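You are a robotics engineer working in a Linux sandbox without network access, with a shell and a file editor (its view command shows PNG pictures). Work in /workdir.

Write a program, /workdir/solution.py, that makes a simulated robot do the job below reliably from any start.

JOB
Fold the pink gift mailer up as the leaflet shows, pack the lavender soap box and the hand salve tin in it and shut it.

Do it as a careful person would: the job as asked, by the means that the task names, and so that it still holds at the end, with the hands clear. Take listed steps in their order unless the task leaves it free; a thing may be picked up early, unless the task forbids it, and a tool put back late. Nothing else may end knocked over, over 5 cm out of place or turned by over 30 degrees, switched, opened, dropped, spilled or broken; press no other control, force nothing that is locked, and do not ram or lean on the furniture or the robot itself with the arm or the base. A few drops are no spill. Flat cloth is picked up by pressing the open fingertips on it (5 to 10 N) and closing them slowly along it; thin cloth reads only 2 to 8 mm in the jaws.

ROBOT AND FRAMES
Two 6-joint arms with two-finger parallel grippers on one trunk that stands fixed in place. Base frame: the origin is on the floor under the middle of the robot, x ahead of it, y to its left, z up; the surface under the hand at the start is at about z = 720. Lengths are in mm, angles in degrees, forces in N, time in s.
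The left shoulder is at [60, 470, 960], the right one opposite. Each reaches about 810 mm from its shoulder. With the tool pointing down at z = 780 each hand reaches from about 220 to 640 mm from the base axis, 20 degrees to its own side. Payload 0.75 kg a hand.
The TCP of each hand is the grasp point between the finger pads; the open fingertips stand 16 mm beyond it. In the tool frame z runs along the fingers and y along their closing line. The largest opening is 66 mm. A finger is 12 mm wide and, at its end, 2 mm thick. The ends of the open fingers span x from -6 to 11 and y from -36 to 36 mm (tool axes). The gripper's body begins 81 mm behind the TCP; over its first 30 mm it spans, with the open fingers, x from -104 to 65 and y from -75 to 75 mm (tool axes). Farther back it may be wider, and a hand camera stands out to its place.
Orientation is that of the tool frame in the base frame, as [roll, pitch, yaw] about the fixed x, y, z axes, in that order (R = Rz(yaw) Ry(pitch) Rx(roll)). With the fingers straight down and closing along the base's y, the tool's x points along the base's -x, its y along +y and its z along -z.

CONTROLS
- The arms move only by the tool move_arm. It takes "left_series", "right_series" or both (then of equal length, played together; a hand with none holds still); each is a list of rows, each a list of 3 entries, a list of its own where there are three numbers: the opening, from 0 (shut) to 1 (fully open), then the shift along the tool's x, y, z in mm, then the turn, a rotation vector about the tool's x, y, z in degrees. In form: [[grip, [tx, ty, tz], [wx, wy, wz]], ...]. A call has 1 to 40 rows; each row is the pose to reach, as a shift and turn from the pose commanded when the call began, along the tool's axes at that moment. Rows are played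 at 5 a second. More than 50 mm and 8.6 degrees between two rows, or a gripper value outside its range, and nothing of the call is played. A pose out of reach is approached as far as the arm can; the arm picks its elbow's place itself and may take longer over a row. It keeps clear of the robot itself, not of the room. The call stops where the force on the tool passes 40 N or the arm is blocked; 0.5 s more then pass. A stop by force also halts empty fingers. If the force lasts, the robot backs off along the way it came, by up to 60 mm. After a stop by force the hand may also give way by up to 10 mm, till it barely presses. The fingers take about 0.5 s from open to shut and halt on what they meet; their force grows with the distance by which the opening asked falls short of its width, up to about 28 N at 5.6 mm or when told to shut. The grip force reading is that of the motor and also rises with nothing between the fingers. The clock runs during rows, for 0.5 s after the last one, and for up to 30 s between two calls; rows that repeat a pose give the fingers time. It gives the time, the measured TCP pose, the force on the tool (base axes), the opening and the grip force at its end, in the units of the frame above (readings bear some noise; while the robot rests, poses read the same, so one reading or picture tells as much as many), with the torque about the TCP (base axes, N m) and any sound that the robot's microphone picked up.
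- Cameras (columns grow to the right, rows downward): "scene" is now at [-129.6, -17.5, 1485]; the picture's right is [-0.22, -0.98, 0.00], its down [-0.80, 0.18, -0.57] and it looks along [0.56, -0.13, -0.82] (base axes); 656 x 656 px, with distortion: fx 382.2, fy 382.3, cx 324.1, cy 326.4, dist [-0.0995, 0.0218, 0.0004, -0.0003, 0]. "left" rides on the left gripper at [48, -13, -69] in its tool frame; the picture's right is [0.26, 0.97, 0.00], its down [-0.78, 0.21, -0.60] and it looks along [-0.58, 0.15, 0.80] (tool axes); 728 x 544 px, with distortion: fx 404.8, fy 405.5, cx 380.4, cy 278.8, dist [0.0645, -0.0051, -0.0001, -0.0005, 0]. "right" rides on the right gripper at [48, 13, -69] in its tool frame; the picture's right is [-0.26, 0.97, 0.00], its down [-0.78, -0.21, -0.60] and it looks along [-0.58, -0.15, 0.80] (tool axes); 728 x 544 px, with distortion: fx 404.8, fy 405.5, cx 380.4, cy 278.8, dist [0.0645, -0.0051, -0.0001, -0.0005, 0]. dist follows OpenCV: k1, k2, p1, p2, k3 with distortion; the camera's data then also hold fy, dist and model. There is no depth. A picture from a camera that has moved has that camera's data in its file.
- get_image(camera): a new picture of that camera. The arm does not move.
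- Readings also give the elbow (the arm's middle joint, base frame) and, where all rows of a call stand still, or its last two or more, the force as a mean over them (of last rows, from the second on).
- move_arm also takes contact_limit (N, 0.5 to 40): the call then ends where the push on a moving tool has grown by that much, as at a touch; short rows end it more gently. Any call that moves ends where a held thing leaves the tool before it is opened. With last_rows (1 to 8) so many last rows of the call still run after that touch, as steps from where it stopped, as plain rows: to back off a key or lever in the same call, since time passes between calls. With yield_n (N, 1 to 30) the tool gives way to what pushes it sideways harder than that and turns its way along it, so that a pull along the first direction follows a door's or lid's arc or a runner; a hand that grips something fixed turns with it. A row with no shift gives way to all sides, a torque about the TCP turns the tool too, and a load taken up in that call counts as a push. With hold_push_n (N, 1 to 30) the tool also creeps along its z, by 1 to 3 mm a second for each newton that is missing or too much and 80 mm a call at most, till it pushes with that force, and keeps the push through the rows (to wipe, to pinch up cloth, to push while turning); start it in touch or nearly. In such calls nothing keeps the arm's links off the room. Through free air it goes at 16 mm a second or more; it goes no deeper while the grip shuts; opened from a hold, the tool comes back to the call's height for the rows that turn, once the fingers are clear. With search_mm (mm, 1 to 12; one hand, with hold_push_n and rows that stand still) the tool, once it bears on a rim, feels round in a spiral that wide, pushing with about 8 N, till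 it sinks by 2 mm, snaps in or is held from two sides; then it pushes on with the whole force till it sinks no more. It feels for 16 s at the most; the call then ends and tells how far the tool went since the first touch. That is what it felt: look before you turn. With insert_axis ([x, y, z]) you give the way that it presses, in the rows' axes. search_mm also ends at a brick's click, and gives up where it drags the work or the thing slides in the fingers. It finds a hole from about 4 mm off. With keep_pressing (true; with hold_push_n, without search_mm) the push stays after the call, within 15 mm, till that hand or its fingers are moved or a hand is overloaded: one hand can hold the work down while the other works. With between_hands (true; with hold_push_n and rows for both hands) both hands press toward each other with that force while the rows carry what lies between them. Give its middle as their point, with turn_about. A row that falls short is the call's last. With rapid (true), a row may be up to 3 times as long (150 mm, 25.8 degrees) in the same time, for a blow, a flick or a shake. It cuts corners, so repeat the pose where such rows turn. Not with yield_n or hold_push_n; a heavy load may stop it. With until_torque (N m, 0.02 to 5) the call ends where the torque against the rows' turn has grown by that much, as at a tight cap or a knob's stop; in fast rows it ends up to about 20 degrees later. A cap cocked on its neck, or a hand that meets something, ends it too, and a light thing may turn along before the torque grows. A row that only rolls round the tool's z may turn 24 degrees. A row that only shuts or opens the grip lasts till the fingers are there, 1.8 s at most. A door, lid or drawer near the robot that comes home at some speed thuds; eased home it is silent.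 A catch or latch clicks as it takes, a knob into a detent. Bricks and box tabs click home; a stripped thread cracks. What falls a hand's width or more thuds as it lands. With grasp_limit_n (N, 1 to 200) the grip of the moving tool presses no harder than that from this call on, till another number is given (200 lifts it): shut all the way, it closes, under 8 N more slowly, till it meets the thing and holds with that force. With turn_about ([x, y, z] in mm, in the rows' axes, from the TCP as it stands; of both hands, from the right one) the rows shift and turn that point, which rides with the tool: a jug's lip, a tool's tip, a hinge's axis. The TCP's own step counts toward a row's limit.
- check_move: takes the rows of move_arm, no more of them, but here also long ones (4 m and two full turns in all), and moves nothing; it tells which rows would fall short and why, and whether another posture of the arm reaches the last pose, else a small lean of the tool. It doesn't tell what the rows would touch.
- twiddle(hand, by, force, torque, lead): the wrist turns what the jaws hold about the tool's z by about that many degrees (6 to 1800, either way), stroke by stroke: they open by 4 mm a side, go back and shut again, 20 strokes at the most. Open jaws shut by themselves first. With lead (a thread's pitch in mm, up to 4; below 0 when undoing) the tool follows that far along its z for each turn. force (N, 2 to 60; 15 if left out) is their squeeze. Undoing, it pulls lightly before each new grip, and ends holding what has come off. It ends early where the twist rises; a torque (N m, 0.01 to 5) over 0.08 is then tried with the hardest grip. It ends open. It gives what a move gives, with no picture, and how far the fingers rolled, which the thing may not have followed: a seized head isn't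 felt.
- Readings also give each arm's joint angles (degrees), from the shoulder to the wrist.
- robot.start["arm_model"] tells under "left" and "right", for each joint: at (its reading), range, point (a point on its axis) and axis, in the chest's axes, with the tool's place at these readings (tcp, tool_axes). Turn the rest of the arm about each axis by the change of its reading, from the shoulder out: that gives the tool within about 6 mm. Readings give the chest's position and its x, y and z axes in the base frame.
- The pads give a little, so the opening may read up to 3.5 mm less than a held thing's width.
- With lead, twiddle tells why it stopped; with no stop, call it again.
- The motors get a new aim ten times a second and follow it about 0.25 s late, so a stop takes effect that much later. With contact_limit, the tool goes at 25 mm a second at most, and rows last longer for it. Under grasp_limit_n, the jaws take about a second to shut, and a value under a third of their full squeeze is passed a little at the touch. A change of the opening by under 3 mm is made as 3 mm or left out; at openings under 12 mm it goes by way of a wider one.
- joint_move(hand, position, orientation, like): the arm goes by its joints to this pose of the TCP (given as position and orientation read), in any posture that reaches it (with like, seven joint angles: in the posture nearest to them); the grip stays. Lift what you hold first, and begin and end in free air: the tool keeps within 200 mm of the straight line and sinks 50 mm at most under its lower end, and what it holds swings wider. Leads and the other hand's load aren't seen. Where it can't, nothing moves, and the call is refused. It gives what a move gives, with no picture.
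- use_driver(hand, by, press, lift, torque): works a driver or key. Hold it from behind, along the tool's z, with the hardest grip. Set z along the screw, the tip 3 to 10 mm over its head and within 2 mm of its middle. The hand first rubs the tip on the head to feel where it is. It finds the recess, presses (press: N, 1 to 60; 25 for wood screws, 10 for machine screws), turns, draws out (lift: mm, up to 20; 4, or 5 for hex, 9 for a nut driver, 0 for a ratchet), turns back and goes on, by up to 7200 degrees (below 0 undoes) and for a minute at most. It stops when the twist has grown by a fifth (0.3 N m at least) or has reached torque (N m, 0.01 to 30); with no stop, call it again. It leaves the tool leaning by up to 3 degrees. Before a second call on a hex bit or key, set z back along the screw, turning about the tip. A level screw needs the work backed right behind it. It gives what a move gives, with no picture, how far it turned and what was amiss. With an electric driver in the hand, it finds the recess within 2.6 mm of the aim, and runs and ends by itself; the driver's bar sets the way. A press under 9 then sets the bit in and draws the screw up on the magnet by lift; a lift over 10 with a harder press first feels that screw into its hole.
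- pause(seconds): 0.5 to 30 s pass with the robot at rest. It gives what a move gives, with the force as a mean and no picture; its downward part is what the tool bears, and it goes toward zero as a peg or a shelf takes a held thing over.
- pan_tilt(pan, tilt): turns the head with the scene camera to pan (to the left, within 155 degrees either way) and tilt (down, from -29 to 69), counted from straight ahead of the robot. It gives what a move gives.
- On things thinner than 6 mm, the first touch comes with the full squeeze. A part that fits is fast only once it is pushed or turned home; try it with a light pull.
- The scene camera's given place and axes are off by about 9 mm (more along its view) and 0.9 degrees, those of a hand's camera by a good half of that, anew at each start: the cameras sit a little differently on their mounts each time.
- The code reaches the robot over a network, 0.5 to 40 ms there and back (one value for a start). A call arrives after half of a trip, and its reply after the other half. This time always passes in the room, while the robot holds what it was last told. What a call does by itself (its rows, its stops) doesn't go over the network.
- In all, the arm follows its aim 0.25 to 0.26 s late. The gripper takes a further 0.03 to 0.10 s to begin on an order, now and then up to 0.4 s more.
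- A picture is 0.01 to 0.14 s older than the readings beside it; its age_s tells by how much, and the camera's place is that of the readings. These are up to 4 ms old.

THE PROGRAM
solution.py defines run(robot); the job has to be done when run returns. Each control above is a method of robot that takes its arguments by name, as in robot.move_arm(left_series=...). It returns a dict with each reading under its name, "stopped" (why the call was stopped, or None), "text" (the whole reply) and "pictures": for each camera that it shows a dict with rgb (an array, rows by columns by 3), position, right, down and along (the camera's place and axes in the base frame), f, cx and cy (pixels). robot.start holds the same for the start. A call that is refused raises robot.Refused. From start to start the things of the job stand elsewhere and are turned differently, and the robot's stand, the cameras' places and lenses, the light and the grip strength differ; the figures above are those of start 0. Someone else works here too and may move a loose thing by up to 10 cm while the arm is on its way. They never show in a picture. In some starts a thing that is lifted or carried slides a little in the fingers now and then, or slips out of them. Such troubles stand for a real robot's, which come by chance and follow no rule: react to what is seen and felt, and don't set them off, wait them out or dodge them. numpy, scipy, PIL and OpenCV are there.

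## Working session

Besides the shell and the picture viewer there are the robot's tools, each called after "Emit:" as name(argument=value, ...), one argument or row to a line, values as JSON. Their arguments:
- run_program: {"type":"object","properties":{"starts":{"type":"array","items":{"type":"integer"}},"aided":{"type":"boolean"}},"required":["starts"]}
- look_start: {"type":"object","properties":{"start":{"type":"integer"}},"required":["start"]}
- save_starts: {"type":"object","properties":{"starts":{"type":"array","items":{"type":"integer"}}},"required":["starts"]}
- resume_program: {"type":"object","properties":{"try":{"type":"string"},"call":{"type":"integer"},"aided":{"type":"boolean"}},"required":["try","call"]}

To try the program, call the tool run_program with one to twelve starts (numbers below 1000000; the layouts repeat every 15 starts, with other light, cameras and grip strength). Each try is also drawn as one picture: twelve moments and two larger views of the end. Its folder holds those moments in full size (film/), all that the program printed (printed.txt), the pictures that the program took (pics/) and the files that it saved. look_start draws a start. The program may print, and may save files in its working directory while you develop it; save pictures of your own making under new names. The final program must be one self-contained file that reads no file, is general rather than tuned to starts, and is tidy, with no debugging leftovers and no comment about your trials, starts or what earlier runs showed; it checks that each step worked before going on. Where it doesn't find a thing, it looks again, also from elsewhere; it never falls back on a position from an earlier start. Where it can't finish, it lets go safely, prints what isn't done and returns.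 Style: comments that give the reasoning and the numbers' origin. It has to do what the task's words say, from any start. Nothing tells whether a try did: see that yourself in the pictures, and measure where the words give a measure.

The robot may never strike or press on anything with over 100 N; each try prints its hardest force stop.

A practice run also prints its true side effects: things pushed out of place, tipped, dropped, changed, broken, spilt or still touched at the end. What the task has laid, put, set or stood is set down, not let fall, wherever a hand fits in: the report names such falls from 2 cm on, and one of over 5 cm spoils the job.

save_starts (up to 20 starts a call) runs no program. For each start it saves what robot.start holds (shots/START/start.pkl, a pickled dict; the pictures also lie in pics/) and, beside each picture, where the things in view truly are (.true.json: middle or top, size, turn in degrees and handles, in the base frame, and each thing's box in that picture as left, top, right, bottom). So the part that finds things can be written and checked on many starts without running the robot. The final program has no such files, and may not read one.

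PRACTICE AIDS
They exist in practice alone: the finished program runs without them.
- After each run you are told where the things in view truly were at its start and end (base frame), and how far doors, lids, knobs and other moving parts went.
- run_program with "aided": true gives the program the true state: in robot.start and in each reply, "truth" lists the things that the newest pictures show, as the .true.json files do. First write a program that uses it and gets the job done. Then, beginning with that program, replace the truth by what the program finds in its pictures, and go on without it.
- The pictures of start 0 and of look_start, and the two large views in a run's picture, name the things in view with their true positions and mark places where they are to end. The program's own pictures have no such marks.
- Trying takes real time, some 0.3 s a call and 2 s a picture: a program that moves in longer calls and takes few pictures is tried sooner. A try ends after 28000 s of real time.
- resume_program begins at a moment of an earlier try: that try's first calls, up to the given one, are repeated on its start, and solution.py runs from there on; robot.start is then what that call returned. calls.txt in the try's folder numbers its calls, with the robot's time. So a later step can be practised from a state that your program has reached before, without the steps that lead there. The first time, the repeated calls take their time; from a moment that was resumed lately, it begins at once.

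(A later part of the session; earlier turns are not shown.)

Emit:
resume_program(
  try="runs/028_start5",
  call=71,
  aided=true,
)

```text
start 5: the program ran to its end; ended at 165 s after 16 calls; force stops 0; side effects: gift mailer is still touched; picture: runs/030_start5/film.png
truly, at the start (base frame, mm): pink gift mailer middle [302.0, -43.0, 721.0], turned -125.0 degrees; lavender soap box middle [311.0, -372.0, 733.0], turned -88.0 degrees; pink gift mailer inside top [306.0, -45.0, 723.0], turned -125.0 degrees; hand salve tin middle [404.0, -375.0, 732.0], turned -92.0 degrees; pink gift mailer left outer wall middle [374.0, 59.0, 721.0], turned to -0.0 degrees (shut 90.0, open 0.0); pink gift mailer back wall middle [376.0, -95.0, 721.0], turned to -0.0 degrees (shut 90.0, open 0.0); pink gift mailer left back ear middle [442.0, 1.0, 721.0], turned to 0.0 degrees (shut 90.0, open 0.0); pink gift mailer left wall top middle [394.0, 88.0, 721.0], turned to 0.0 degrees (shut 90.0, open 0.0); pink gift mailer front wall middle [229.0, 9.0, 721.0], turned to 0.0 degrees (shut 90.0, open 0.0); pink gift mailer left front ear middle [296.0, 103.0, 721.0], turned to -0.0 degrees (shut 90.0, open 0.0); pink gift mailer left inner wall middle [414.0, 116.0, 721.0], turned to 0.0 degrees (shut 90.0, open 0.0); pink gift mailer left lid wing middle [510.0, -61.0, 721.0], turned to 0.0 degrees (shut 90.0, open 0.0); pink gift mailer lid middle [449.0, -146.0, 721.0], turned to -0.0 degrees (shut 90.0, open 0.0); pink gift mailer right outer wall middle [230.0, -145.0, 721.0], turned to -0.0 degrees (shut 90.0, open 0.0); pink gift mailer right back ear middle [308.0, -189.0, 721.0], turned to 0.0 degrees (shut 90.0, open 0.0); outer shower door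 middle [168.0, -645.0, 944.0], slid to 0.0 (shut 0.0, open 580.0)
truly, at the end (base frame, mm): pink gift mailer middle [391.0, 11.0, 721.0], turned -91.0 degrees; lavender soap box middle [311.0, -372.0, 733.0], turned -88.0 degrees; pink gift mailer inside top [395.0, 11.0, 723.0], turned -91.0 degrees; hand salve tin middle [404.0, -375.0, 732.0], turned -92.0 degrees; pink gift mailer right outer wall middle [388.0, -114.0, 722.0], turned to 0.4 degrees (shut 90.0, open 0.0); pink gift mailer right back ear middle [457.0, -106.0, 750.0], turned to 2.7 degrees (shut 90.0, open 0.0); pink gift mailer right wall top middle [387.0, -148.0, 722.0], turned to 0.1 degrees (shut 90.0, open 0.0); pink gift mailer right inner wall middle [386.0, -183.0, 722.0], turned to 0.0 degrees (shut 90.0, open 0.0); pink gift mailer back wall middle [461.0, 10.0, 751.0], turned to 68.6 degrees (shut 90.0, open 0.0); pink gift mailer right front ear middle [299.0, -102.0, 723.0], turned to 1.3 degrees (shut 90.0, open 0.0); pink gift mailer right lid wing middle [491.0, -97.0, 834.0], turned to 0.0 degrees (shut 90.0, open 0.0); pink gift mailer front wall middle [301.0, 14.0, 722.0], turned to 0.9 degrees (shut 90.0, open 0.0); pink gift mailer lid middle [494.0, 9.0, 834.0], turned to -0.0 degrees (shut 90.0, open 0.0); pink gift mailer left front ear middle [305.0, 130.0, 722.0], turned to 0.8 degrees (shut 90.0, open 0.0); pink gift mailer left outer wall middle [394.0, 136.0, 722.0], turned to -0.0 degrees (shut 90.0, open 0.0); pink gift mailer left lid wing middle [497.0, 114.0, 834.0], turned to 0.0 degrees (shut 90.0, open 0.0)
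truly, parts that move: pink gift mailer left outer wall turns from 90 (shut) to 0 (open) degrees: -0 at the start, -0.2 to -0 on the way, -0 at the end; pink gift mailer back wall turns from 90 (shut) to 0 (open) degrees: -0 at the start, -0 to 69.6 on the way, 68.6 at the end; pink gift mailer left back ear turns from 90 (shut) to 0 (open) degrees: 0 at the start, -1.1 to 0 on the way, -1.1 at the end; pink gift mailer left wall top turns from 90 (shut) to 0 (open) degrees: 0 at the start, 0 to 0.2 on the way, 0.2 at the end; pink gift mailer front wall turns from 90 (shut) to 0 (open) degrees: 0 at the start, 0 to 0.9 on the way, 0.9 at the end; pink gift mailer left front ear turns from 90 (shut) to 0 (open) degrees: -0 at the start, -0 to 0.8 on the way, 0.8 at the end; pink gift mailer left inner wall turns from 90 (shut) to 0 (open) degrees: 0 at the start, 0 to 0.1 on the way, 0.1 at the end; pink gift mailer left lid wing turns from 90 (shut) to 0 (open) degrees: 0 at the start, 0 to 0 on the way, 0 at the end
   press right h -0.5 slant -46.5 -> -46.2 F [-6.7 -8.1 27.7]
[79] pry land 0.3 in -1.9 0.1: B=69 rbe=3 | off [-1. 5.9] -1.9 | l miss [-6 20 0] F [-0 0 -2] w 66
[80] started: B=69 rbe=3 | off [-1. 5.9] -1.9
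[82] turned: B=69 rbe=3 | off [-1.4 6.7] -2.3 | l miss [-7 8 -4] F [0 2 2] w 32 | r miss [ 1 4 -0] F [ 4 -3 24] w 0 f+/floor:-1 f-/floor:1
[84] pressed 8: B=69 rbe=3 | off [-1.4 6.7] -2.3 | l miss [-6 2 -1] F [-8 -4 13] w 31 f-/floor:0 d405/OTHER rail:15
[85] pressed 14: B=69 rbe=3 | off [-1.4 6.7] -2.3 | l miss [-6 2 -1] F [-8 -3 17] w 31 f-/floor:0 d405/OTHER rail:15
[86] pressed 20: B=69 rbe=3 | off [-1.4 6.7] -2.3 | l miss [-6 2 -1] F [-5 -4 26] w 31 f-/floor:-0 d405/OTHER rail:16
[87] front: B=69 rbe=3 | off [-1.4 6.7] -2.3 | l miss [-1 1 -0] F [-1 0 -2] w 58 | r miss [ 1 4 -0] F [ 4 -3 23] w 0 f+/floor:-1 f-/floor:1
MARK front call 87 t 165.4
```

```bash
cd /workdir && ls && wc -l src/* dev/*.py && cat src/a_geom.py src/b_arm.py
```

```text
dev
pics
runs
shots
solution.py
src
start0
   50 src/a_geom.py
  243 src/b_arm.py
  228 src/c_vision.py
   57 src/d_calib.py
   39 src/e_job.py
  195 src/f_fold.py
   53 dev/base.py
    6 dev/build.py
  111 dev/bundle.py
   22 dev/calfit.py
   53 dev/dry.py
   25 dev/e1.py
    2 dev/e10.py
   23 dev/e11.py
   12 dev/e2.py
   19 dev/e3.py
   20 dev/e4.py
    2 dev/e5.py
   20 dev/e6.py
   13 dev/e7.py
   25 dev/e8.py
    3 dev/e9.py
   31 dev/errmodel.py
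   51 dev/geo.py
   64 dev/harness.py
   28 dev/kin.py
   38 dev/lib.py
   15 dev/mont.py
    8 dev/t1.py
   15 dev/vis0.py
 1471 total
import cv2
import numpy as np
from scipy.ndimage import map_coordinates
from scipy.optimize import least_squares
from scipy.spatial.transform import Rotation

# ---------------------------------------------------------------- geometry

X, Y, Z = np.eye(3)


def vec(*xs):
    return np.array(xs, float)


def unit(v):
    return np.asarray(v, float) / np.linalg.norm(v)


def sin(a):
    return np.sin(np.radians(a))


def cos(a):
    return np.cos(np.radians(a))


def rot(v):
    """Rotation matrix of a rotation vector in degrees."""
    return cv2.Rodrigues(np.radians(np.asarray(v, float)))[0]


def rotvec(R):
    return Rotation.from_matrix(R).as_rotvec(degrees=True)


def aim(z, y):
    """Tool frame with the fingers along z, closing as nearly along y as can be."""
    z = unit(z)
    y = unit(y - z * np.dot(y, z))
    return np.column_stack([np.cross(y, z), y, z])


DOWN = aim(-Z, Y)


class Failed(Exception):
    """A step of the job could not be done."""


# ---------------------------------------------------------------- the arms

# Link lengths and joint ranges are those of robot.start["arm_model"].
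UPPER = vec(60, 0, 300)
FOREARM = 300.0
HAND = 199.8
RANGE = np.array([[-175, 175], [-104, 70], [2, 178], [-175, 175], [-105, 126], [-175, 175]], float)
FLANGE = np.array([[0, 0, 1], [0, 1, 0], [-1, 0, 0]], float)
# Friction leaves each joint this far (degrees) behind its aim, whichever way it last moved: so much
# when it bears nothing, and so much more for each N m.
BAND = vec(0.27, 0.1, 0.09, 0.22, 0.13, 0.42)
BAND_LOADED = vec(0, 0.097, 0.155, 0.15, 0.18, 0)
# Degrees by which each joint sags for each N m of the arm's own weight.
SAG = vec(0, 0.165, 0.155, 0.6, 0.6, 0)
# Degrees by which each joint gives for each N m that a push on the fingers puts on it.
GIVE = vec(1.2, 0.24, 0.26, 1.5, 1.3, 1.5)
OPENING = 66.0
# Middle of the fingers' ends in the tool frame.
TIP = vec(2.5, 0, 16)


class Arm:
    """Kinematics of one arm, with the errors of its readings that calibration finds."""

    def __init__(self, name, reading):
        self.name = name
        self.side = 1.0 if name == "left" else -1.0
        self.shoulder = vec(60, 470 * self.side, 960)
        # Errors: joint zeros (6), shift (3) and lean (2) of the stand, shift and turn of the camera (6).
        self.errors = np.zeros(17)
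        self.grip = 1.0
        self.way = np.zeros(6)
        self.push = np.zeros(3)
        self.log = []
        self.read(reading)
        self.command = self.nominal(self.q)
        self.goal = self.pose()
        picture = reading["pictures"][name]
        p, R = self.command
        self.mount = R.T @ (picture["position"] - p), R.T @ axes_of(picture)

    def read(self, reading):
        # The pose is given more finely than the joint angles, so they are worked back from it.
        near = np.array(reading[self.name + "_joint angles"], float)[[0, 1, 3, 4, 5, 6]]
        R = Rotation.from_euler("xyz", reading[self.name + "_orientation"], degrees=True).as_matrix()
        q = self.solve(np.array(reading[self.name + "_position"], float), R, near)
        self.q = near if q is None else q
        self.width = reading[self.name + "_gripper_width"]
        self.force = np.array(reading[self.name + "_wrist_force"], float)

    def nominal(self, q):
        s = self.side
        upper = rot(-s * q[0] * Z) @ rot(q[1] * Y)
        fore = upper @ rot((q[2] - 90) * Y)
        hand = fore @ rot(-s * q[3] * X) @ rot(q[4] * Y) @ rot(-s * q[5] * X)
        return self.shoulder + upper @ UPPER + fore[:, 0] * FOREARM + hand[:, 0] * HAND, hand @ FLANGE

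    def solve(self, p, R, near):
        """Joint angles for a pose as read (elbow up), or None where it is out of reach.

        near: joint angles to keep close to, or the sign that the wrist's bend shall have."""
        s = self.side
        d = p - HAND * R[:, 2] - self.shoulder
        far, upper = np.linalg.norm(d), np.linalg.norm(UPPER)
        if far >= upper + FOREARM:
            return None
        crook = np.degrees(np.arctan2(UPPER[0], UPPER[2]))
        at_shoulder = np.degrees(np.arccos((upper**2 + far**2 - FOREARM**2) / (2 * upper * far)))
        at_elbow = np.degrees(np.arccos((upper**2 + FOREARM**2 - far**2) / (2 * upper * FOREARM)))
        q0 = -s * np.degrees(np.arctan2(d[1], d[0]))
        q1 = 90 - np.degrees(np.arcsin(d[2] / far)) - at_shoulder - crook
        q2 = 180 + crook - at_elbow
        M = (rot(-s * q0 * Z) @ rot((q1 + q2 - 90) * Y)).T @ R @ FLANGE.T
        a, b, c = np.degrees([np.arctan2(M[1, 0], -M[2, 0]), np.arccos(np.clip(M[0, 0], -1, 1)),
                              np.arctan2(M[0, 1], M[0, 2])])
        both = [vec(q0, q1, q2, -s * a, b, -s * c),
                vec(q0, q1, q2, -s * a % 360 - 180, -b, -s * c % 360 - 180)]
        if np.isscalar(near):
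            return both[int(near < 0)]
        return min(both, key=lambda q: np.abs(q - near).sum())

    def pose(self, q=None, errors=None):
        """Where the fingertips' middle truly is, and the tool's axes."""
        e = self.errors if errors is None else errors
        p, R = self.nominal((self.q if q is None else q) + e[:6])
        lean = rot([e[9], e[10], 0])
        return self.shoulder + e[6:9] + lean @ (p + R @ TIP - self.shoulder), lean @ R

    def joints(self, tip, R, near):
        """The joint readings at which the fingertips truly are at this pose, or None."""
        e = self.errors
        back = rot([e[9], e[10], 0]).T
        q = self.solve(self.shoulder + back @ (tip - R @ TIP - self.shoulder - e[6:9]), back @ R, near)
        if q is None:
            return None
        q = q - e[:6]
        # An elbow under 20 degrees is all but stretched, and the friction offset could put it out of reach.
        inside = (q > RANGE[:, 0] + 1.5).all() and (q < RANGE[:, 1] - 1.5).all() and q[2] > 20
        return q if inside else None

    def camera(self, q=None, errors=None):
        e = self.errors if errors is None else errors
        tip, R = self.pose(q, e)
        return tip + R @ (self.mount[0] + e[11:14] - TIP), R @ rot(e[14:17]) @ self.mount[1]

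    def torques(self, q, push):
        """Torques on the joints (N m): from the arm's weight, and from a force that pushes the fingertips."""
        s = self.side
        upper = rot(-s * q[0] * Z) @ rot(q[1] * Y)
        fore = upper @ rot((q[2] - 90) * Y)
        p, R = self.nominal(q)
        elbow, wrist = self.shoulder + upper @ UPPER, p - HAND * R[:, 2]
        pivots = np.array([self.shoulder, self.shoulder, elbow, wrist, wrist, wrist])
        axes = np.array([-s * Z, upper[:, 1], upper[:, 1], -s * fore[:, 0], (fore @ rot(-s * q[3] * X))[:, 1],
                         -s * R[:, 2]])

        def of(force, at, joints):
            return 1e-3 * (np.cross(at - pivots, force) * axes).sum(1) * (np.arange(6) < joints)

        # Masses of the maker's links: upper arm, forearm, wrist and gripper.
        weight = (of(-7.75 * Z, 0.3 * self.shoulder + 0.7 * elbow, 2) + of(-7.16 * Z, 0.37 * elbow + 0.63 * wrist, 3)
                  + of(-1.13 * Z, wrist + 45 * R[:, 2], 5) + of(-5.89 * Z, p + R @ vec(-12, 0, -100), 6))
        return weight, of(push, p + R @ TIP, 6)

    def lead(self, q, force):
        """How far the aim must lie from q for the arm to come to rest at q, pressing with this force."""
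        weight, push = self.torques(q, -force)
        return self.way * (BAND + BAND_LOADED * np.abs(weight + push)) - SAG * weight - GIVE * push

    def row(self, q, grip):
        p0, R0 = self.command
        p, R = self.nominal(q)
        return [float(np.clip(grip, 0, 1)), (R0.T @ (p - p0)).tolist(), rotvec(R0.T @ R).tolist()]

    def aims(self, path):
        """Joint aims for a path of true poses, each led by the friction band."""
        near = self.joints(*self.goal, self.q)
        near = self.q if near is None else near
        out = []
        for tip, R, grip, force in path:
            q = self.joints(tip, R, near)
            if q is None:
                raise Failed(f"the {self.name} hand cannot reach {np.round(tip)}")
            # The lead changes sides over 0.25 degrees of travel, so that a joint that stands is left alone.
            self.way = np.clip(self.way + (q - near) / 0.125, -1, 1)
            out.append((q + self.lead(q, force), grip))
            near = q
        return out


def between(a, b, n):
    """n poses on the straight way from pose a to pose b, b being the last."""
    turn = rotvec(a[1].T @ b[1])
    return [(a[0] + (b[0] - a[0]) * k / n, a[1] @ rot(turn * k / n)) for k in range(1, n + 1)]


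def rows_for(a, b, step, turn):
    return max(1, int(np.ceil(max(np.linalg.norm(b[0] - a[0]) / step,
                                  np.linalg.norm(rotvec(a[1].T @ b[1])) / turn))))


class Hands:
    """Moves both arms along paths of true fingertip poses."""

    def __init__(self, robot):
        self.robot = robot
        self.left, self.right = self.arms = Arm("left", robot.start), Arm("right", robot.start)
        self.reply = robot.start

    def take(self, reply):
        self.reply = reply
        for arm in self.arms:
            arm.read(reply)

    def set_joints(self, arm, q):
        """Joint move: it can bend the wrist the other way, and it fixes the commanded pose, which is never told."""
        p, R = arm.nominal(q)
        self.take(self.robot.joint_move(hand=arm.name, position=p.tolist(), like=np.insert(q, 2, 0).tolist(),
                                        orientation=Rotation.from_matrix(R).as_euler("xyz", degrees=True).tolist()))
        arm.aimed, arm.command, arm.goal = q, (p, R), arm.pose(q)

    def send(self, aims):
        """Plays joint aims (with the grip) for one or both arms; steps too long for a row are split."""
        last = {arm: arm.aimed for arm in aims}
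        rows = {arm: [] for arm in aims}
        for k in range(max(len(a) for a in aims.values())):
            now = {arm: a[min(k, len(a) - 1)] for arm, a in aims.items()}
            n = max(rows_for(arm.nominal(last[arm]), arm.nominal(q), 47, 8.2) for arm, (q, _) in now.items())
            for arm, (q, grip) in now.items():
                rows[arm] += [(last[arm] + (q - last[arm]) * i / n, grip) for i in range(1, n + 1)]
                last[arm] = q
        for i in range(0, max(len(a) for a in rows.values()), 40):
            series = {arm.name + "_series": [arm.row(*r) for r in a[i:i + 40]] for arm, a in rows.items()}
            self.take(self.robot.move_arm(**series))
            for arm, a in rows.items():
                arm.aimed, arm.grip = a[i:i + 40][-1]
                arm.command = arm.nominal(arm.aimed)
                arm.log.append((arm.aimed, arm.q, arm.way, arm.force, self.reply[arm.name + '_wrist_torque']))
            if self.reply["stopped"]:
                for arm in aims:
                    arm.aimed, arm.command, arm.goal = arm.q, arm.nominal(arm.q), arm.pose()
                raise Failed("a move was stopped: " + str(self.reply["stopped"]))

    def play(self, paths):
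        """paths: for each arm a list of (tip, axes, grip), one a row."""
        aims = {arm: arm.aims(path) for arm, path in paths.items()}
        for arm, path in paths.items():
            arm.goal, arm.push = path[-1][:2], path[-1][3]
        self.send(aims)

    def path(self, arm, stops, step=35.0, turn=7.0):
        """Rows through stops (tip, axes, grip, force to press with); None keeps what went before."""
        out, pose, grip, push = [], arm.goal, arm.grip, arm.push
        for stop in stops:
            tip, R, g, f = (tuple(stop) + (None,) * 4)[:4]
            to = (pose[0] if tip is None else np.asarray(tip, float), pose[1] if R is None else R)
            f = push if f is None else f * np.ones(3)
            n = max(rows_for(pose, to, step, turn), int(np.linalg.norm(f - push) / 5))
            if g is not None and abs(g - grip) > 0.05:
                n = max(n, 3)
            grip = grip if g is None else g
            out += [(p, A, grip, push + (f - push) * (k + 1) / n) for k, (p, A) in enumerate(between(pose, to, n))]
            pose, push = to, f
        return out

    def go(self, arm, *stops, step=35.0, turn=7.0):
        self.play({arm: self.path(arm, stops, step, turn)})

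    def both(self, left, right, step=35.0, turn=7.0):
        self.play({arm: self.path(arm, stops, step, turn) for arm, stops in zip(self.arms, (left, right))})

    def swing(self, arm, tip, R, grip=None):
        """Rows to a pose by way of the joints, which never leaves their ranges."""
        start = arm.joints(*arm.goal, arm.q)
        start = arm.q if start is None else start
        end = arm.joints(tip, R, np.sign(start[4]))
        if end is None:
            raise Failed(f"the {arm.name} hand cannot reach {np.round(tip)}")
        n = int(np.abs(end - start).max() / 7) + 1
        return [(*arm.pose(start + (end - start) * k / n), arm.grip if grip is None else grip, np.zeros(3))
                for k in range(1, n + 1)]
```

```bash
cd /workdir && cat src/f_fold.py src/e_job.py
```

```text
WORK = (392.0, 15.0, -90.0)


def spring(angle, length):
    """Torque (N mm) of a crease of this length while it is folded to this angle."""
    return 0.0138 * length * min(angle, 12 + 0.44 * (angle - 12))


class Folder(Job):
    def tool(self, toward_wrist, closing, camera):
        """Tool frame from directions in the mailer's frame; the camera comes on the side given."""
        m = self.mailer
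        R = aim(-m.way(*toward_wrist), m.way(*closing))
        return R if R[:, 0] @ m.way(*camera) > 0 else R @ rot(180 * Z)

    def reach(self, arm, tip, R, grip, off):
        """Rows that swing the hand to tip + off, then go straight on to tip."""
        rows = self.swing(arm, tip + off, R, grip)
        return rows + [(p, A, grip, np.zeros(3)) for p, A in between(rows[-1], (tip, R), rows_for(rows[-1], (tip, R), 25, 7))]

    def press(self, arm, u, v, R, grip=0.0, force=17.0, above=60):
        """Hold the mailer down with the fingertips at (u, v)."""
        spot = self.mailer.at(u, v, CARD + sink(R, grip))
        self.play({arm: self.reach(arm, spot + 6 * Z, R, grip, above * Z)})
        self.go(arm, (spot,), (None, None, None, -6 * Z), step=3)
        tip, A = arm.pose()
        if grip:
            # Both fingertips are to bear alike, so a slant of the line between them is taken out.
            R = rot(np.degrees(A[2, 1]) * unit(np.cross(Z, A[:, 1]))) @ R
        self.go(arm, (vec(*spot[:2], tip[2]), R, None, -force * Z), step=3)
        print(f"   press {arm.name} h {tip[2] - spot[2]:.1f} slant {66 * A[2, 1]:.1f} -> {66 * arm.pose()[1][2, 1]:.1f} F {arm.force}")

    def let_go(self, arm, *stops):
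        self.go(arm, (None, None, None, 0), (arm.goal[0] + 10 * Z,), *stops)

    def drag(self, x, y, yaw):
        """Slide the mailer to this place under the fingertips of both hands."""
        m = self.mailer
        spots = {arm: (-130 * arm.side, 0) for arm in self.arms}
        tools = {arm: attitude(arm, 25, np.interp(m.at(*spots[arm])[0], (220, 330), (30, 5)), 0) for arm in self.arms}
        def tip(arm, m, lift=0.0):
            return m.at(*spots[arm], CARD + sink(tools[arm], 0) + lift)
        self.play({arm: self.reach(arm, tip(arm, m, 6), tools[arm], 0.0, vec(0, 50 * arm.side, 80)) for arm in self.arms})
        self.both(*[[(tip(arm, m),), (None, None, None, -7 * Z)] for arm in self.arms], step=3)
        landed = {arm: m.R.T @ (arm.pose()[0] - m.at(0, 0)) for arm in self.arms}
        spots = {arm: landed[arm][:2] for arm in self.arms}
        for _ in range(2):
            n = int(max(np.hypot(x - m.x, y - m.y) / 6, abs(yaw - m.yaw) / 3)) + 1
            steps = [Mailer(m.x + (x - m.x) * k / n, m.y + (y - m.y) * k / n, m.yaw + (yaw - m.yaw) * k / n)
                     for k in range(n + 1)]
            self.play({arm: [(tip(arm, b), tools[arm], 0.0, -7 * Z + 2.5 * unit(tip(arm, b) - tip(arm, a)))
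                             for a, b in zip(steps, steps[1:])] for arm in self.arms})
            left, right = (arm.pose()[0] for arm in self.arms)
            d, e = right - left, landed[self.right] - landed[self.left]
            turned = np.degrees(np.arctan2(d[1], d[0]) - np.arctan2(e[1], e[0]))
            m = Mailer(*(left + right - rot(turned * Z) @ sum(landed.values()))[:2] / 2, turned, m.folds)
            print("drag", m.x, m.y, m.yaw, self.left.force, self.right.force)
            if np.hypot(x - m.x, y - m.y) < 3 and abs(yaw - m.yaw) < 1.5:
                break
        self.mailer = m
        self.both(*[[(tip(arm, m), None, None, 0), (tip(arm, m, 10),), (tip(arm, m, 80) + 50 * arm.side * Y,)]
                    for arm in self.arms])

    def nail(self, out, lean, camera, opening=OPENING):
        """Tool frame that leans out over an edge, and the way from the outer finger's inner corner to the tips' middle."""
        o = vec(*out, 0)
        R = self.tool(o * sin(lean) + Z * cos(lean), o, camera)
        return R, -np.sign(R[:, 1] @ self.mailer.way(*o)) * R[:, 1] * opening / 2

    def pry(self, arm, edge, out, radius, camera, lean=15.0, opening=OPENING, force=5.5, aside=0.0):
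        """Start a flat panel's crease: a fingertip pushed against the cut edge lifts it by friction."""
        m = self.mailer
        R, nail = self.nail(out, lean, camera, opening)
        o = m.way(*out, 0)
        foot = m.at(*edge, 2 * sin(lean)) + nail
        self.play({arm: self.reach(arm, foot + 4.5 * o + 8 * Z, R, opening / OPENING, 60 * Z)})
        self.go(arm, (foot + 4 * o,), (foot + 4 * o - 0.7 * Z,), step=3)
        landed = arm.pose()[0]
        foot[2] = landed[2]
        side = force * aside * m.way(1, 0, 0)
        self.go(arm, (foot - 0.7 * Z, None, None, -0.7 * force * o), (None, None, None, -force * o), (None, None, None, side - force * o), step=3)
        at = arm.pose()[0]
        def arc(a, more=0.0, f=force):
            ray = o * cos(a) + Z * sin(a)
            return foot - radius * o + (radius + more) * ray, None, None, f * (side / force - ray)
        self.go(arm, *[arc(a * 55 / radius) for a in (0.5, 1, 2, 3, 5, 8, 12, 16, 20, 25, 30)], step=8)
        T(self, f"pry land {landed[2] - m.at(*edge, 2 * sin(lean))[2] - nail[2]:.1f} in {(at - foot) @ o:.1f} {at[2] - foot[2]:.1f}", arm)
        self.go(arm, arc(30, 1, 0), arc(30, 10, 0), (foot + 4 * o + 15 * Z,), step=10)

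    def turn(self, arm, edge, out, radius, camera, top, lean=15.0, opening=OPENING, length=58.0):
        """Fold a started panel over with the flat inside of a finger."""
        m = self.mailer
        o = m.way(*out, 0)
        hinge = m.at(*edge, CARD / 2) - radius * o
        def at(a, radial=0.0):
            tilt = np.interp(a, (90, 150), (lean, 25))
            gap = np.interp(a, (60, 100), (opening, min(opening, 32)))
            R, nail = self.nail(out, tilt, camera, gap)
            ray, normal = o * cos(a) + Z * sin(a), Z * cos(a) - o * sin(a)
            depth = np.interp(a, (9, 30, 60), (7.5, 9, 15))
            along = o * sin(tilt) + Z * cos(tilt) if a < 90 - tilt else ray
            tip = hinge + radius * ray - CARD / 2 * normal - depth * along + nail
            return tip, R, gap / OPENING, spring(a, length) / (radius - depth) * normal - radial * ray
        foot = m.at(*edge, 1.5) + self.nail(out, lean, camera, opening)[1]
        self.go(arm, (foot + 4 * o,), (foot - 2 * o, None, None, -3 * o), (), step=5)
        self.go(arm, *[at(a, np.interp(a, (25, 50), (3, 0))) for a in (12, 15, 20, 25, *np.arange(32, top, 8), top)], step=10)
        return at

    def hold_flap(self, arm):
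        """Hold the mailer by the flat side wall on this hand's side; open fingers keep it from turning."""
        s = -arm.side
        self.press(arm, 180 * s, 0, self.tool((0.68 * s, 0, 0.73), (0, 1, 0), (s, 0, -1)), 1.0, 20)

    def bend_wrist(self, arm, tip, R, sign):
        q = arm.joints(tip, R, sign)
        if q is None:
            raise Failed(f"the {arm.name} hand cannot reach {np.round(tip)}")
        self.set_joints(arm, q)

    def raise_back(self):
        m, arm, other = self.mailer, self.right, self.left
        self.press(other, -20, 40, self.tool((-0.6, -0.1, 0.8), (0, 1, 0), (-1, 0, -1)))
        self.pry(arm, (144.9, 86), (1, 0), 55.15, (0, 1, 0))
        T(self, "started", expect={"right back ear": 10})
        self.turn(arm, (144.9, 86), (1, 0), 55.15, (0, 1, 0), 58)
        T(self, "turned", arm, expect={"right back ear": 58})
        self.go(arm, (arm.goal[0] + m.way(1, 0, 0) * 30, None, None, 0), step=15)
        self.let_go(other, (other.goal[0] + m.way(-0.5, 0, 1) * 90,))
        self.hold_flap(other)
        self.update()
        m = self.mailer
        def grasp(m, wall, under=0.0, back=0.0, ear=None):
            ear = np.interp(wall, (12, 100, 177), (50, 0, -50)) if ear is None else ear
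            R, t = m.folded({"back": wall, "right back ear": ear}).frame("right back ear")
            d = vec(cos(30), sin(30), 0)
            return t + R @ (vec(112, 90, CARD / 2 + under) + back * d), aim(-R @ d, R @ Z)
        R = grasp(m, 12)[1]
        lower = -np.sign(R[2, 1]) * R[:, 1] * 0.5 * OPENING / 2
        low = m.at(112, 90, 5)
        start = low + 50 * m.way(cos(30), sin(30), 0) - lower
        self.go(arm, (arm.goal[0] + vec(0, -120, 120),))
        self.bend_wrist(arm, start + vec(-30, -90, 140), R, -1)
        self.play({arm: self.reach(arm, start, R, 0.5, 50 * Z)})
        self.go(arm, (low - lower,), step=8)
        self.go(arm, (grasp(m, 4, 8)[0], None, 0.3), (*grasp(m, 12), 0.0), (None, None, 0.0), step=4)
        T(self, "pinched", arm, other, expect={"right back ear": 50, "back": 12})
        self.go(arm, *[grasp(m, a) for a in range(20, 101, 10)], step=8)
        to = Mailer(*WORK)
        self.go(other, (None, None, None, -5 * Z))
        spot, R = m.R.T @ (other.goal[0] - m.at(0, 0)), m.R.T @ other.goal[1]
        steps = m.toward(to, 6)
        self.both([(b.at(*spot), b.R @ R, None, -5 * Z + 3 * X) for b in steps], [grasp(b, 100) for b in steps])
        T(self, "carried", arm, other, expect={"back": 100})
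        self.go(other, (other.pose()[0], None, None, 0), (None, None, None, -15 * Z))
        self.mailer = to
        self.update()
        m = self.mailer
        print(m.x, m.y, m.yaw)
        for walls in ((110, 120, 130, 140, 150),):
            self.go(arm, *[grasp(m, a) for a in walls], step=6)
            T(self, f"rolled {walls[-1]}", arm, pic=True, expect={"back": walls[-1], "right back ear": np.interp(walls[-1], (100, 177), (0, -50))})
        self.go(arm, *[grasp(m, a) for a in range(140, 99, -10)], grasp(m, 76, ear=15), step=10)
        self.go(arm, (None, None, 0.5), grasp(m, 76, 0, 60, 15))
        T(self, "released", arm, pic=True, expect={"back": 90})
        self.go(arm, (arm.goal[0] + vec(0, -60, 100),))
        self.let_go(other, (other.goal[0] + m.way(-0.5, 0, 1) * 120,))
        self.bend_wrist(arm, *self.home(arm)[:2], 1)

    def raise_front(self):
        arm, other = self.left, self.right
        self.update()
        self.press(other, 80, 24, self.tool((0.7, 0, 0.7), (1, 0, 0), (0, 1, 0)), force=20)
        m = self.mailer
        self.pry(arm, (-28, -121.9), (0, -1), 62.8, (-1, 0, 0), 12, aside=0.3)
        T(self, "started", expect={"front": 10})
        push = self.turn(arm, (-28, -121.9), (0, -1), 62.8, (-1, 0, 0), 150, 12, length=180)
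        T(self, "turned", arm, other, expect={"front": 150})
        self.go(arm, push(160), push(170), push(178))
        for f in (8, 14, 20):
            self.go(arm, (None, None, None, -f * Z), (), ())
            T(self, f"pressed {f}", arm)
        self.go(arm, *[(*push(a)[:3], 0) for a in (160, 140, 120, 100, 80, 70)], (m.at(-28, -70, 140),), step=15)
        T(self, "front", arm, other, pic=True, expect={"front": 90})

    def update(self):
        self.scene()
        if self.robot.truth:
            self.mailer = true_mailer(self)


def sink(R, grip):
    """How far the lowest corner of the fingers' ends lies below their middle."""
    return 6 * abs(R[2, 0]) + (grip * OPENING / 2 + 2) * abs(R[2, 1])


class Job(Hands):
    def look(self, arm):
        return View(self.robot.get_image(camera=arm.name)["pictures"][arm.name], arm.camera())

    def scene(self):
        return View(self.robot.get_image(camera="scene")["pictures"]["scene"])

    def home(self, arm):
        return vec(330, 300 * arm.side, 930), DOWN, 1.0

    def calibrate(self):
        for arm in self.arms:
            self.set_joints(arm, arm.q)
        self.both([self.home(self.left)], [self.home(self.right)])
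        self.mailer = find_blank(self.scene())
        shots = []
        for arm in self.arms:
            for angles in SURVEY:
                R = attitude(arm, *angles)
                for distance in (230, 260, 290):
                    tip = viewpoint(arm, self.mailer.at(0, 20), R, distance)
                    if tip[2] > 790 and clear_of_deck(tip, R) and arm.joints(tip, R, arm.q) is not None:
                        break
                else:
                    print("no view", angles)
                    continue
                self.go(arm, (tip, R))
                view = self.look(arm)
                good = locate_camera(view, self.mailer)
                if good > 100:
                    m = self.mailer
                    shots.append((arm, arm.q, (m.R.T @ (view.pose[0] - m.at(0, 0)), m.R.T @ view.pose[1])))
                else:
                    print("bad view", angles, good)
            self.go(arm, self.home(arm))
        self.mailer, misses = fit_errors(self.arms, shots, self.mailer)
        print("calibrated", misses.round(1), self.left.errors.round(1), self.right.errors.round(1))
```

```bash
cd /workdir && cat src/c_vision.py src/d_calib.py
```

```text
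# ---------------------------------------------------------------- pictures


def axes_of(picture):
    u, _, vt = np.linalg.svd(np.column_stack([picture["right"], picture["down"], picture["along"]]))
    return u @ vt


class View:
    """A picture with its camera's pose and the colour maps that the fits use."""

    def __init__(self, picture, pose=None):
        self.rgb = np.asarray(picture["rgb"])
        self.f = vec(picture["f"], picture.get("fy", picture["f"]))
        self.c = vec(picture["cx"], picture["cy"])
        self.dist = np.array(picture.get("dist", np.zeros(5)), float)
        self.pose = pose or (np.array(picture["position"], float), axes_of(picture))
        smooth = cv2.GaussianBlur(self.rgb.astype(np.float32), (0, 0), 0.8)
        r, g, b = np.moveaxis(smooth, -1, 0)
        # The card has about as much blue as green; wood and bamboo have far less.
        self.blue = b
        self.pink = ((b > 0.9 * g) & (r > 1.15 * g) & (r > 110)).astype(np.uint8)
        # Wide dark areas are the robot; the card's dark cut edges are too thin to count.
        dark = cv2.morphologyEx((smooth.max(-1) < 85).astype(np.uint8), cv2.MORPH_OPEN, np.ones((11, 11)))
        self.hidden = cv2.dilate(dark, np.ones((11, 11)))
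        self.hidden[:4] = self.hidden[-4:] = self.hidden[:, :4] = self.hidden[:, -4:] = 1

    def project(self, points, pose=None):
        C, R = pose or self.pose
        P = (points - C) @ R
        xy = P[..., :2] / np.maximum(P[..., 2:], 1e-3)
        x, y = xy[..., 0], xy[..., 1]
        k1, k2, p1, p2 = self.dist[:4]
        r = np.minimum(x * x + y * y, 3.0)
        k = 1 + k1 * r + k2 * r * r
        bent = np.stack([x * k + 2 * p1 * x * y + p2 * (r + 2 * x * x),
                         y * k + 2 * p2 * x * y + p1 * (r + 2 * y * y)], -1)
        return bent * self.f + self.c

    def on_plane(self, pixels, z):
        K = np.array([[self.f[0], 0, self.c[0]], [0, self.f[1], self.c[1]], [0, 0, 1]])
        xy = cv2.undistortPoints(np.asarray(pixels, float).reshape(-1, 1, 2), K, self.dist).reshape(-1, 2)
        C, R = self.pose
        rays = np.column_stack([xy, np.ones(len(xy))]) @ R.T
        return C + rays * ((z - C[2]) / rays[:, 2:])

    def sample(self, image, pixels, order=0, outside=0):
        return map_coordinates(image, [pixels[..., 1], pixels[..., 0]], order=order, cval=outside)

    def find_edges(self, points, along, outward, reach):
        """For points on the card's outline: where the pink ends, within reach pixels across the edge."""
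        at = self.project(points)
        t = self.project(points + 0.5 * along) - at
        n = np.stack([t[:, 1], -t[:, 0]], 1) / (np.linalg.norm(t, axis=1, keepdims=True) + 1e-9)
        n *= np.sign(((self.project(points + 0.5 * outward) - at) * n).sum(1, keepdims=True))
        s = np.arange(-reach - 3, reach + 3.01, 0.5)
        line = at[:, None] + n[:, None] * s[:, None]
        blue, hidden = self.sample(self.blue, line, 1), self.sample(self.hidden, line, outside=1)
        drop = np.zeros_like(blue)
        drop[:, 6:-6] = (blue[:, 4:-8] - blue[:, 8:-4]) * self.sample(self.pink, line)[:, :-12]
        drop[hidden > 0] = 0
        i, j = np.arange(len(at)), np.clip((drop * np.exp(-0.5 * (s / reach) ** 2)).argmax(1), 1, len(s) - 2)
        before, peak, after = drop[i, j - 1], drop[i, j], drop[i, j + 1]
        finer = np.clip(0.5 * (before - after) / (before - 2 * peak + after - 1e-6), -1, 1)
        seen = (hidden[:, len(s) // 2] == 0) & ((points - self.pose[0]) @ self.pose[1][:, 2] > 20)
        return seen, seen & (peak > 22), at + n * (s[j] + 0.5 * finer)[:, None], n


# ---------------------------------------------------------------- the mailer

TABLE = 720.0
CARD = 2.7
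# The die line in the mailer's own frame (mm): origin in the middle of the floor, u to the right,
# v toward the lid. Each panel: parent, a point on its crease, the crease's axis, and its outline,
# anticlockwise. Panels of the left side are mirror images of those of the right.
EAR = [(89.75, 62.3), (141, 62.3), (144.8, 66.4), (144.9, 104), (119.7, 118), (89.75, 120)]
HALF = {
    "back ear": ("back", (89.75, 0), -Y, EAR),
    "front ear": ("front", (89.75, 0), -Y, [(u, -v) for u, v in EAR[::-1]]),
    "outer": ("floor", (93.2, 0), -Y, [(93.2, -60.4), (156.3, -60.4), (156.3, 60.4), (93.2, 60.4)]),
    "top": ("outer", (156.3, 0), -Y, [(156.3, -56.6), (163.1, -56.3), (163.1, 56.3), (156.3, 56.6)]),
    "inner": ("top", (163.1, 0), -Y, [(163.1, -56.3), (224.1, -53.4), (224.1, 53.4), (163.1, 56.3)]),
    "wing": ("lid", (81.7, 0), -Y, [(81.7, 124), (96.1, 127.8), (108, 135.8), (117.9, 146.1), (127.3, 158.8),
                                    (136, 173.3), (136.1, 211.4), (81.7, 230.6)]),
}
PANELS = {
    "floor": (None, (0, 0), X, [(-93.2, -59.1), (93.2, -59.1), (93.2, 59.1), (-93.2, 59.1)]),
    "front": ("floor", (0, -59.1), -X, [(-89.75, -121.9), (-11, -121.9), (-7.5, -114), (0, -111), (7.5, -114),
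                                        (11, -121.9), (89.75, -121.9), (89.75, -59.1), (-89.75, -59.1)]),
    "back": ("floor", (0, 59.1), X, [(-89.75, 59.1), (89.75, 59.1), (89.75, 122.1), (-89.75, 122.1)]),
    "lid": ("back", (0, 122.1), X, [(-81.7, 122.1), (81.7, 122.1), (81.7, 236.6), (-81.7, 236.6)]),
    "tuck": ("lid", (0, 236.6), X, [(-77.5, 236.6), (77.5, 236.6), (77.5, 276.5), (71.4, 287.6), (60.1, 293.8),
                                    (-60.1, 293.8), (-71.4, 287.6), (-77.5, 276.5)]),
}
for _side, _s in (("right", 1), ("left", -1)):
    for _name, (_parent, _at, _axis, _outline) in HALF.items():
        PANELS[f"{_side} {_name}"] = (f"{_side} {_parent}" if _parent in HALF else _parent, (_s * _at[0], 0),
                                      _s * _axis, [(_s * u, v) for u, v in _outline[::_s]])
SLOTS = [[(a * 86.65 + du, b * 31 + dv) for du, dv in ((-2.15, -12.3), (-2.15, 12.3), (2.15, 12.3), (2.15, -12.3))]
         for a in (1, -1) for b in (1, -1)]


def inside_blank(points):
    return np.array([any(cv2.pointPolygonTest(np.float32(p[3]), (float(u), float(v)), False) >= 0
                         for p in PANELS.values()) for u, v in points])


def cut_edges(spacing=3.5):
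    """Points along the blank's cut edges: panel, place, direction along the edge and out of the card."""
    out = []
    for name, outline in [(n, p[3]) for n, p in PANELS.items()] + [("floor", s) for s in SLOTS]:
        for a, b in zip(outline, outline[1:] + outline[:1]):
            a, d = vec(*a, 0), vec(*b, 0) - vec(*a, 0)
            count = int(np.linalg.norm(d) / spacing)
            normal = np.cross(unit(d), Z)
            for k in range(count):
                p = a + d * (k + 1) / (count + 1)
                on_tab = abs(p[0]) > 224 and 17 < abs(p[1]) < 45
                if not on_tab and (outline in SLOTS or not inside_blank([(p + normal)[:2]])[0]):
                    out.append((name, p, unit(d), normal))
    return [np.array(column) for column in zip(*out)]


EDGE_PANEL, EDGE_AT, EDGE_ALONG, EDGE_OUT = cut_edges()


class Mailer:
    """Where the mailer lies and how far each crease is folded (degrees)."""

    def __init__(self, x, y, yaw, folds=None):
        self.x, self.y, self.yaw = x, y, yaw
        self.folds = dict.fromkeys(list(PANELS)[1:], 0.0) | (folds or {})
        self.R = rot(yaw * Z)

    def at(self, u, v, w=0.0):
        return vec(self.x, self.y, TABLE) + self.R @ vec(u, v, w)

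    def frame(self, panel):
        """Turn and shift that take a panel's points from the die line to where they are now."""
        parent, (u, v), axis, _ = PANELS[panel]
        if parent is None:
            return self.R, self.at(0, 0)
        R, t = self.frame(parent)
        turn, pivot = rot(self.folds[panel] * axis), vec(u, v, CARD / 2)
        return R @ turn, t + R @ (pivot - turn @ pivot)

    def on(self, panel, u, v, w=0.0):
        R, t = self.frame(panel)
        return t + R @ vec(u, v, w)

    def folded(self, folds):
        return Mailer(self.x, self.y, self.yaw, self.folds | folds)

    def toward(self, to, step):
        """Places on the way to another, about step mm apart at the side walls."""
        d = vec(to.x - self.x, to.y - self.y, to.yaw - self.yaw)
        n = int(max(np.hypot(*d[:2]), 2 * abs(d[2])) / step) + 1
        return [Mailer(*(vec(self.x, self.y, self.yaw) + d * k / n), self.folds) for k in range(1, n + 1)]

    def way(self, u, v, w):
        return self.R @ unit([u, v, w])

    def flat_edges(self):
        return (EDGE_AT + CARD * Z) @ self.R.T + self.at(0, 0), EDGE_ALONG @ self.R.T, EDGE_OUT @ self.R.T


def outline_score(view, points, outward, margin):
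    """How well pink lies inside these edge points and not outside them."""
    score = 0
    for sign in (1, -1):
        pixels = view.project(points - sign * margin * outward)
        score = score + sign * ((view.sample(view.pink, pixels) - 0.5)
                                * (1 - view.sample(view.hidden, pixels, outside=1))).sum(-1)
    return score


def search_flat(view, around, shifts, turns, margin):
    """The best of a grid of places for the flat blank."""
    grid = np.array([(dx, dy, 0) for dx in shifts for dy in shifts], float)
    best = -np.inf, None
    for turn in turns:
        points, _, outward = Mailer(around.x, around.y, around.yaw + turn).flat_edges()
        scores = outline_score(view, points[::4] + grid[:, None], outward[::4], margin)
        k = scores.argmax()
        if scores[k] > best[0]:
            best = scores[k], Mailer(around.x + grid[k, 0], around.y + grid[k, 1], around.yaw + turn)
    return best[1]


def fit_camera(view, mailer, reaches):
    """Moves the view's camera till the flat blank's outline fits; gives the count of edge points that agree."""
    points, along, outward = mailer.flat_edges()
    for reach in reaches:
        seen, found, edge, n = view.find_edges(points, along, outward, reach)
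        if found.sum() < 40:
            return 0
        C, R = view.pose

        def misses(x):
            pixels = view.project(points[found], (C + x[:3], rot(x[3:]) @ R))
            return np.r_[((pixels - edge[found]) * n[found]).sum(1), 0.02 * x[:3], 0.1 * x[3:]]

        fit = least_squares(misses, np.zeros(6), loss="cauchy", f_scale=reach / 4)
        view.pose = C + fit.x[:3], rot(fit.x[3:]) @ R
    good = (np.abs(fit.fun[:-6]) < 0.7).sum()
    return good if good > 0.6 * seen.sum() else 0


def locate_camera(view, mailer, span=40):
    """The camera's true pose from a picture of the flat blank, starting from the pose that it has."""
    seeming = search_flat(view, mailer, np.arange(-span, span + 1, span / 8), np.linspace(-1, 1, 7) * span / 6, 4)
    turn = mailer.R @ seeming.R.T
    view.pose = mailer.at(0, 0) + turn @ (view.pose[0] - seeming.at(0, 0)), turn @ view.pose[1]
    return fit_camera(view, mailer, (14, 12, 10, 8, 5, 3, 3))


def find_blank(view):
    """Rough place of the flat blank anywhere in a picture."""
    rows, columns = np.nonzero(cv2.morphologyEx(view.pink, cv2.MORPH_OPEN, np.ones((7, 7))))
    spots = view.on_plane(np.column_stack([columns, rows])[::20], TABLE + CARD) if len(rows) else np.zeros((0, 3))
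    spots = spots[np.linalg.norm(spots[:, :2], axis=1) < 800]
    if len(spots) < 100:
        return None
    mailer = Mailer(*np.median(spots[:, :2], axis=0), 0.0)
    mailer = search_flat(view, mailer, np.arange(-135, 136, 9), np.arange(-180, 180, 5), 9)
    return search_flat(view, mailer, np.arange(-12, 13, 3), np.arange(-5, 5.1, 1), 5)


# ---------------------------------------------------------------- calibration

# How large each of an arm's errors is likely to be (degrees and mm), in the order of Arm.errors.
ERROR_SIZES = vec(1, 1, 1, 2.5, 1.5, 1.5, 4, 4, 3, 0.3, 0.3, 3.5, 3.5, 3.5, 0.35, 0.35, 0.35)
# Hand attitudes from which the blank is viewed: lean toward the other arm, lean toward the robot,
# roll. They spread over the attitudes that the job uses, so that every joint's error shows.
SURVEY = [(20, 20, 0), (10, 25, -55), (45, 15, -30), (50, -10, 30), (40, 25, 70), (20, -10, 130), (-5, 0, 90),
          (0, 5, 30)]
# Corners of the gripper's rail, cameras and wrist, in the tool frame.
BODY = np.array([(x, y, z) for x in (-37, 33) for y in (-77, 77) for z in (-77, -103)]
                + [(67, y, z) for y in (-25, 25) for z in (-72, -97)]
                + [(x, y, z) for x, z in ((-120, -120), (-96, -93), (-75, -142)) for y in (-32, 32)]
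                + [(x, y, -200) for x in (-40, 40) for y in (-30, 30)], float)
# The deck that carries the arms ends at x = 160 and z = 822; the robot keeps 13 mm more away from it.
DECK_X, DECK_Z = 180.0, 840.0


def attitude(arm, inward, back, roll):
    return rot(-arm.side * inward * X) @ rot(back * Y) @ rot(-arm.side * roll * Z) @ DOWN


def clear_of_deck(tip, R):
    points = tip + (BODY - TIP) @ R.T
    return not ((points[:, 0] < DECK_X + 5) & (points[:, 2] < DECK_Z + 10)).any()


def viewpoint(arm, target, R, distance):
    """Fingertip place from which the hand's camera sees target in its picture's free upper middle."""
    ray = R @ arm.mount[1] @ unit([0, -0.15, 1])
    return target - distance * ray - R @ (arm.mount[0] - TIP)


def fit_errors(arms, shots, mailer):
    """Fits the arms' errors and the blank's place to shots: (arm, joints, camera pose in the mailer's frame)."""
    def unpack(x):
        return dict(zip(arms, x[3:].reshape(-1, 17))), Mailer(*x[:3])

    def misses(x):
        errors, m = unpack(x)
        out = []
        for arm, q, (C, R) in shots:
            tip, (c, A) = arm.pose(q, errors[arm])[0], arm.camera(q, errors[arm])
            turn = m.R @ R @ A.T
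            # The miss is taken at the fingertips, where it matters; a picture is good to 0.3 mm and 0.08 degrees.
            out += [(m.at(*C) + turn @ (tip - c) - tip) / 0.3, rotvec(turn) / 0.08]
        return np.concatenate(out + [e / ERROR_SIZES for e in errors.values()])

    start = np.concatenate([[mailer.x, mailer.y, mailer.yaw]] + [arm.errors for arm in arms])
    fit = least_squares(misses, start, loss="soft_l1", f_scale=3.0, x_scale="jac", max_nfev=30)
    errors, mailer = unpack(fit.x)
    for arm in arms:
        q = arm.joints(*arm.goal, arm.q)
        arm.errors = errors[arm]
        arm.goal = arm.pose(q)
    return mailer, 0.3 * np.linalg.norm(fit.fun[:6 * len(shots)].reshape(-1, 6)[:, :3], axis=1)
```

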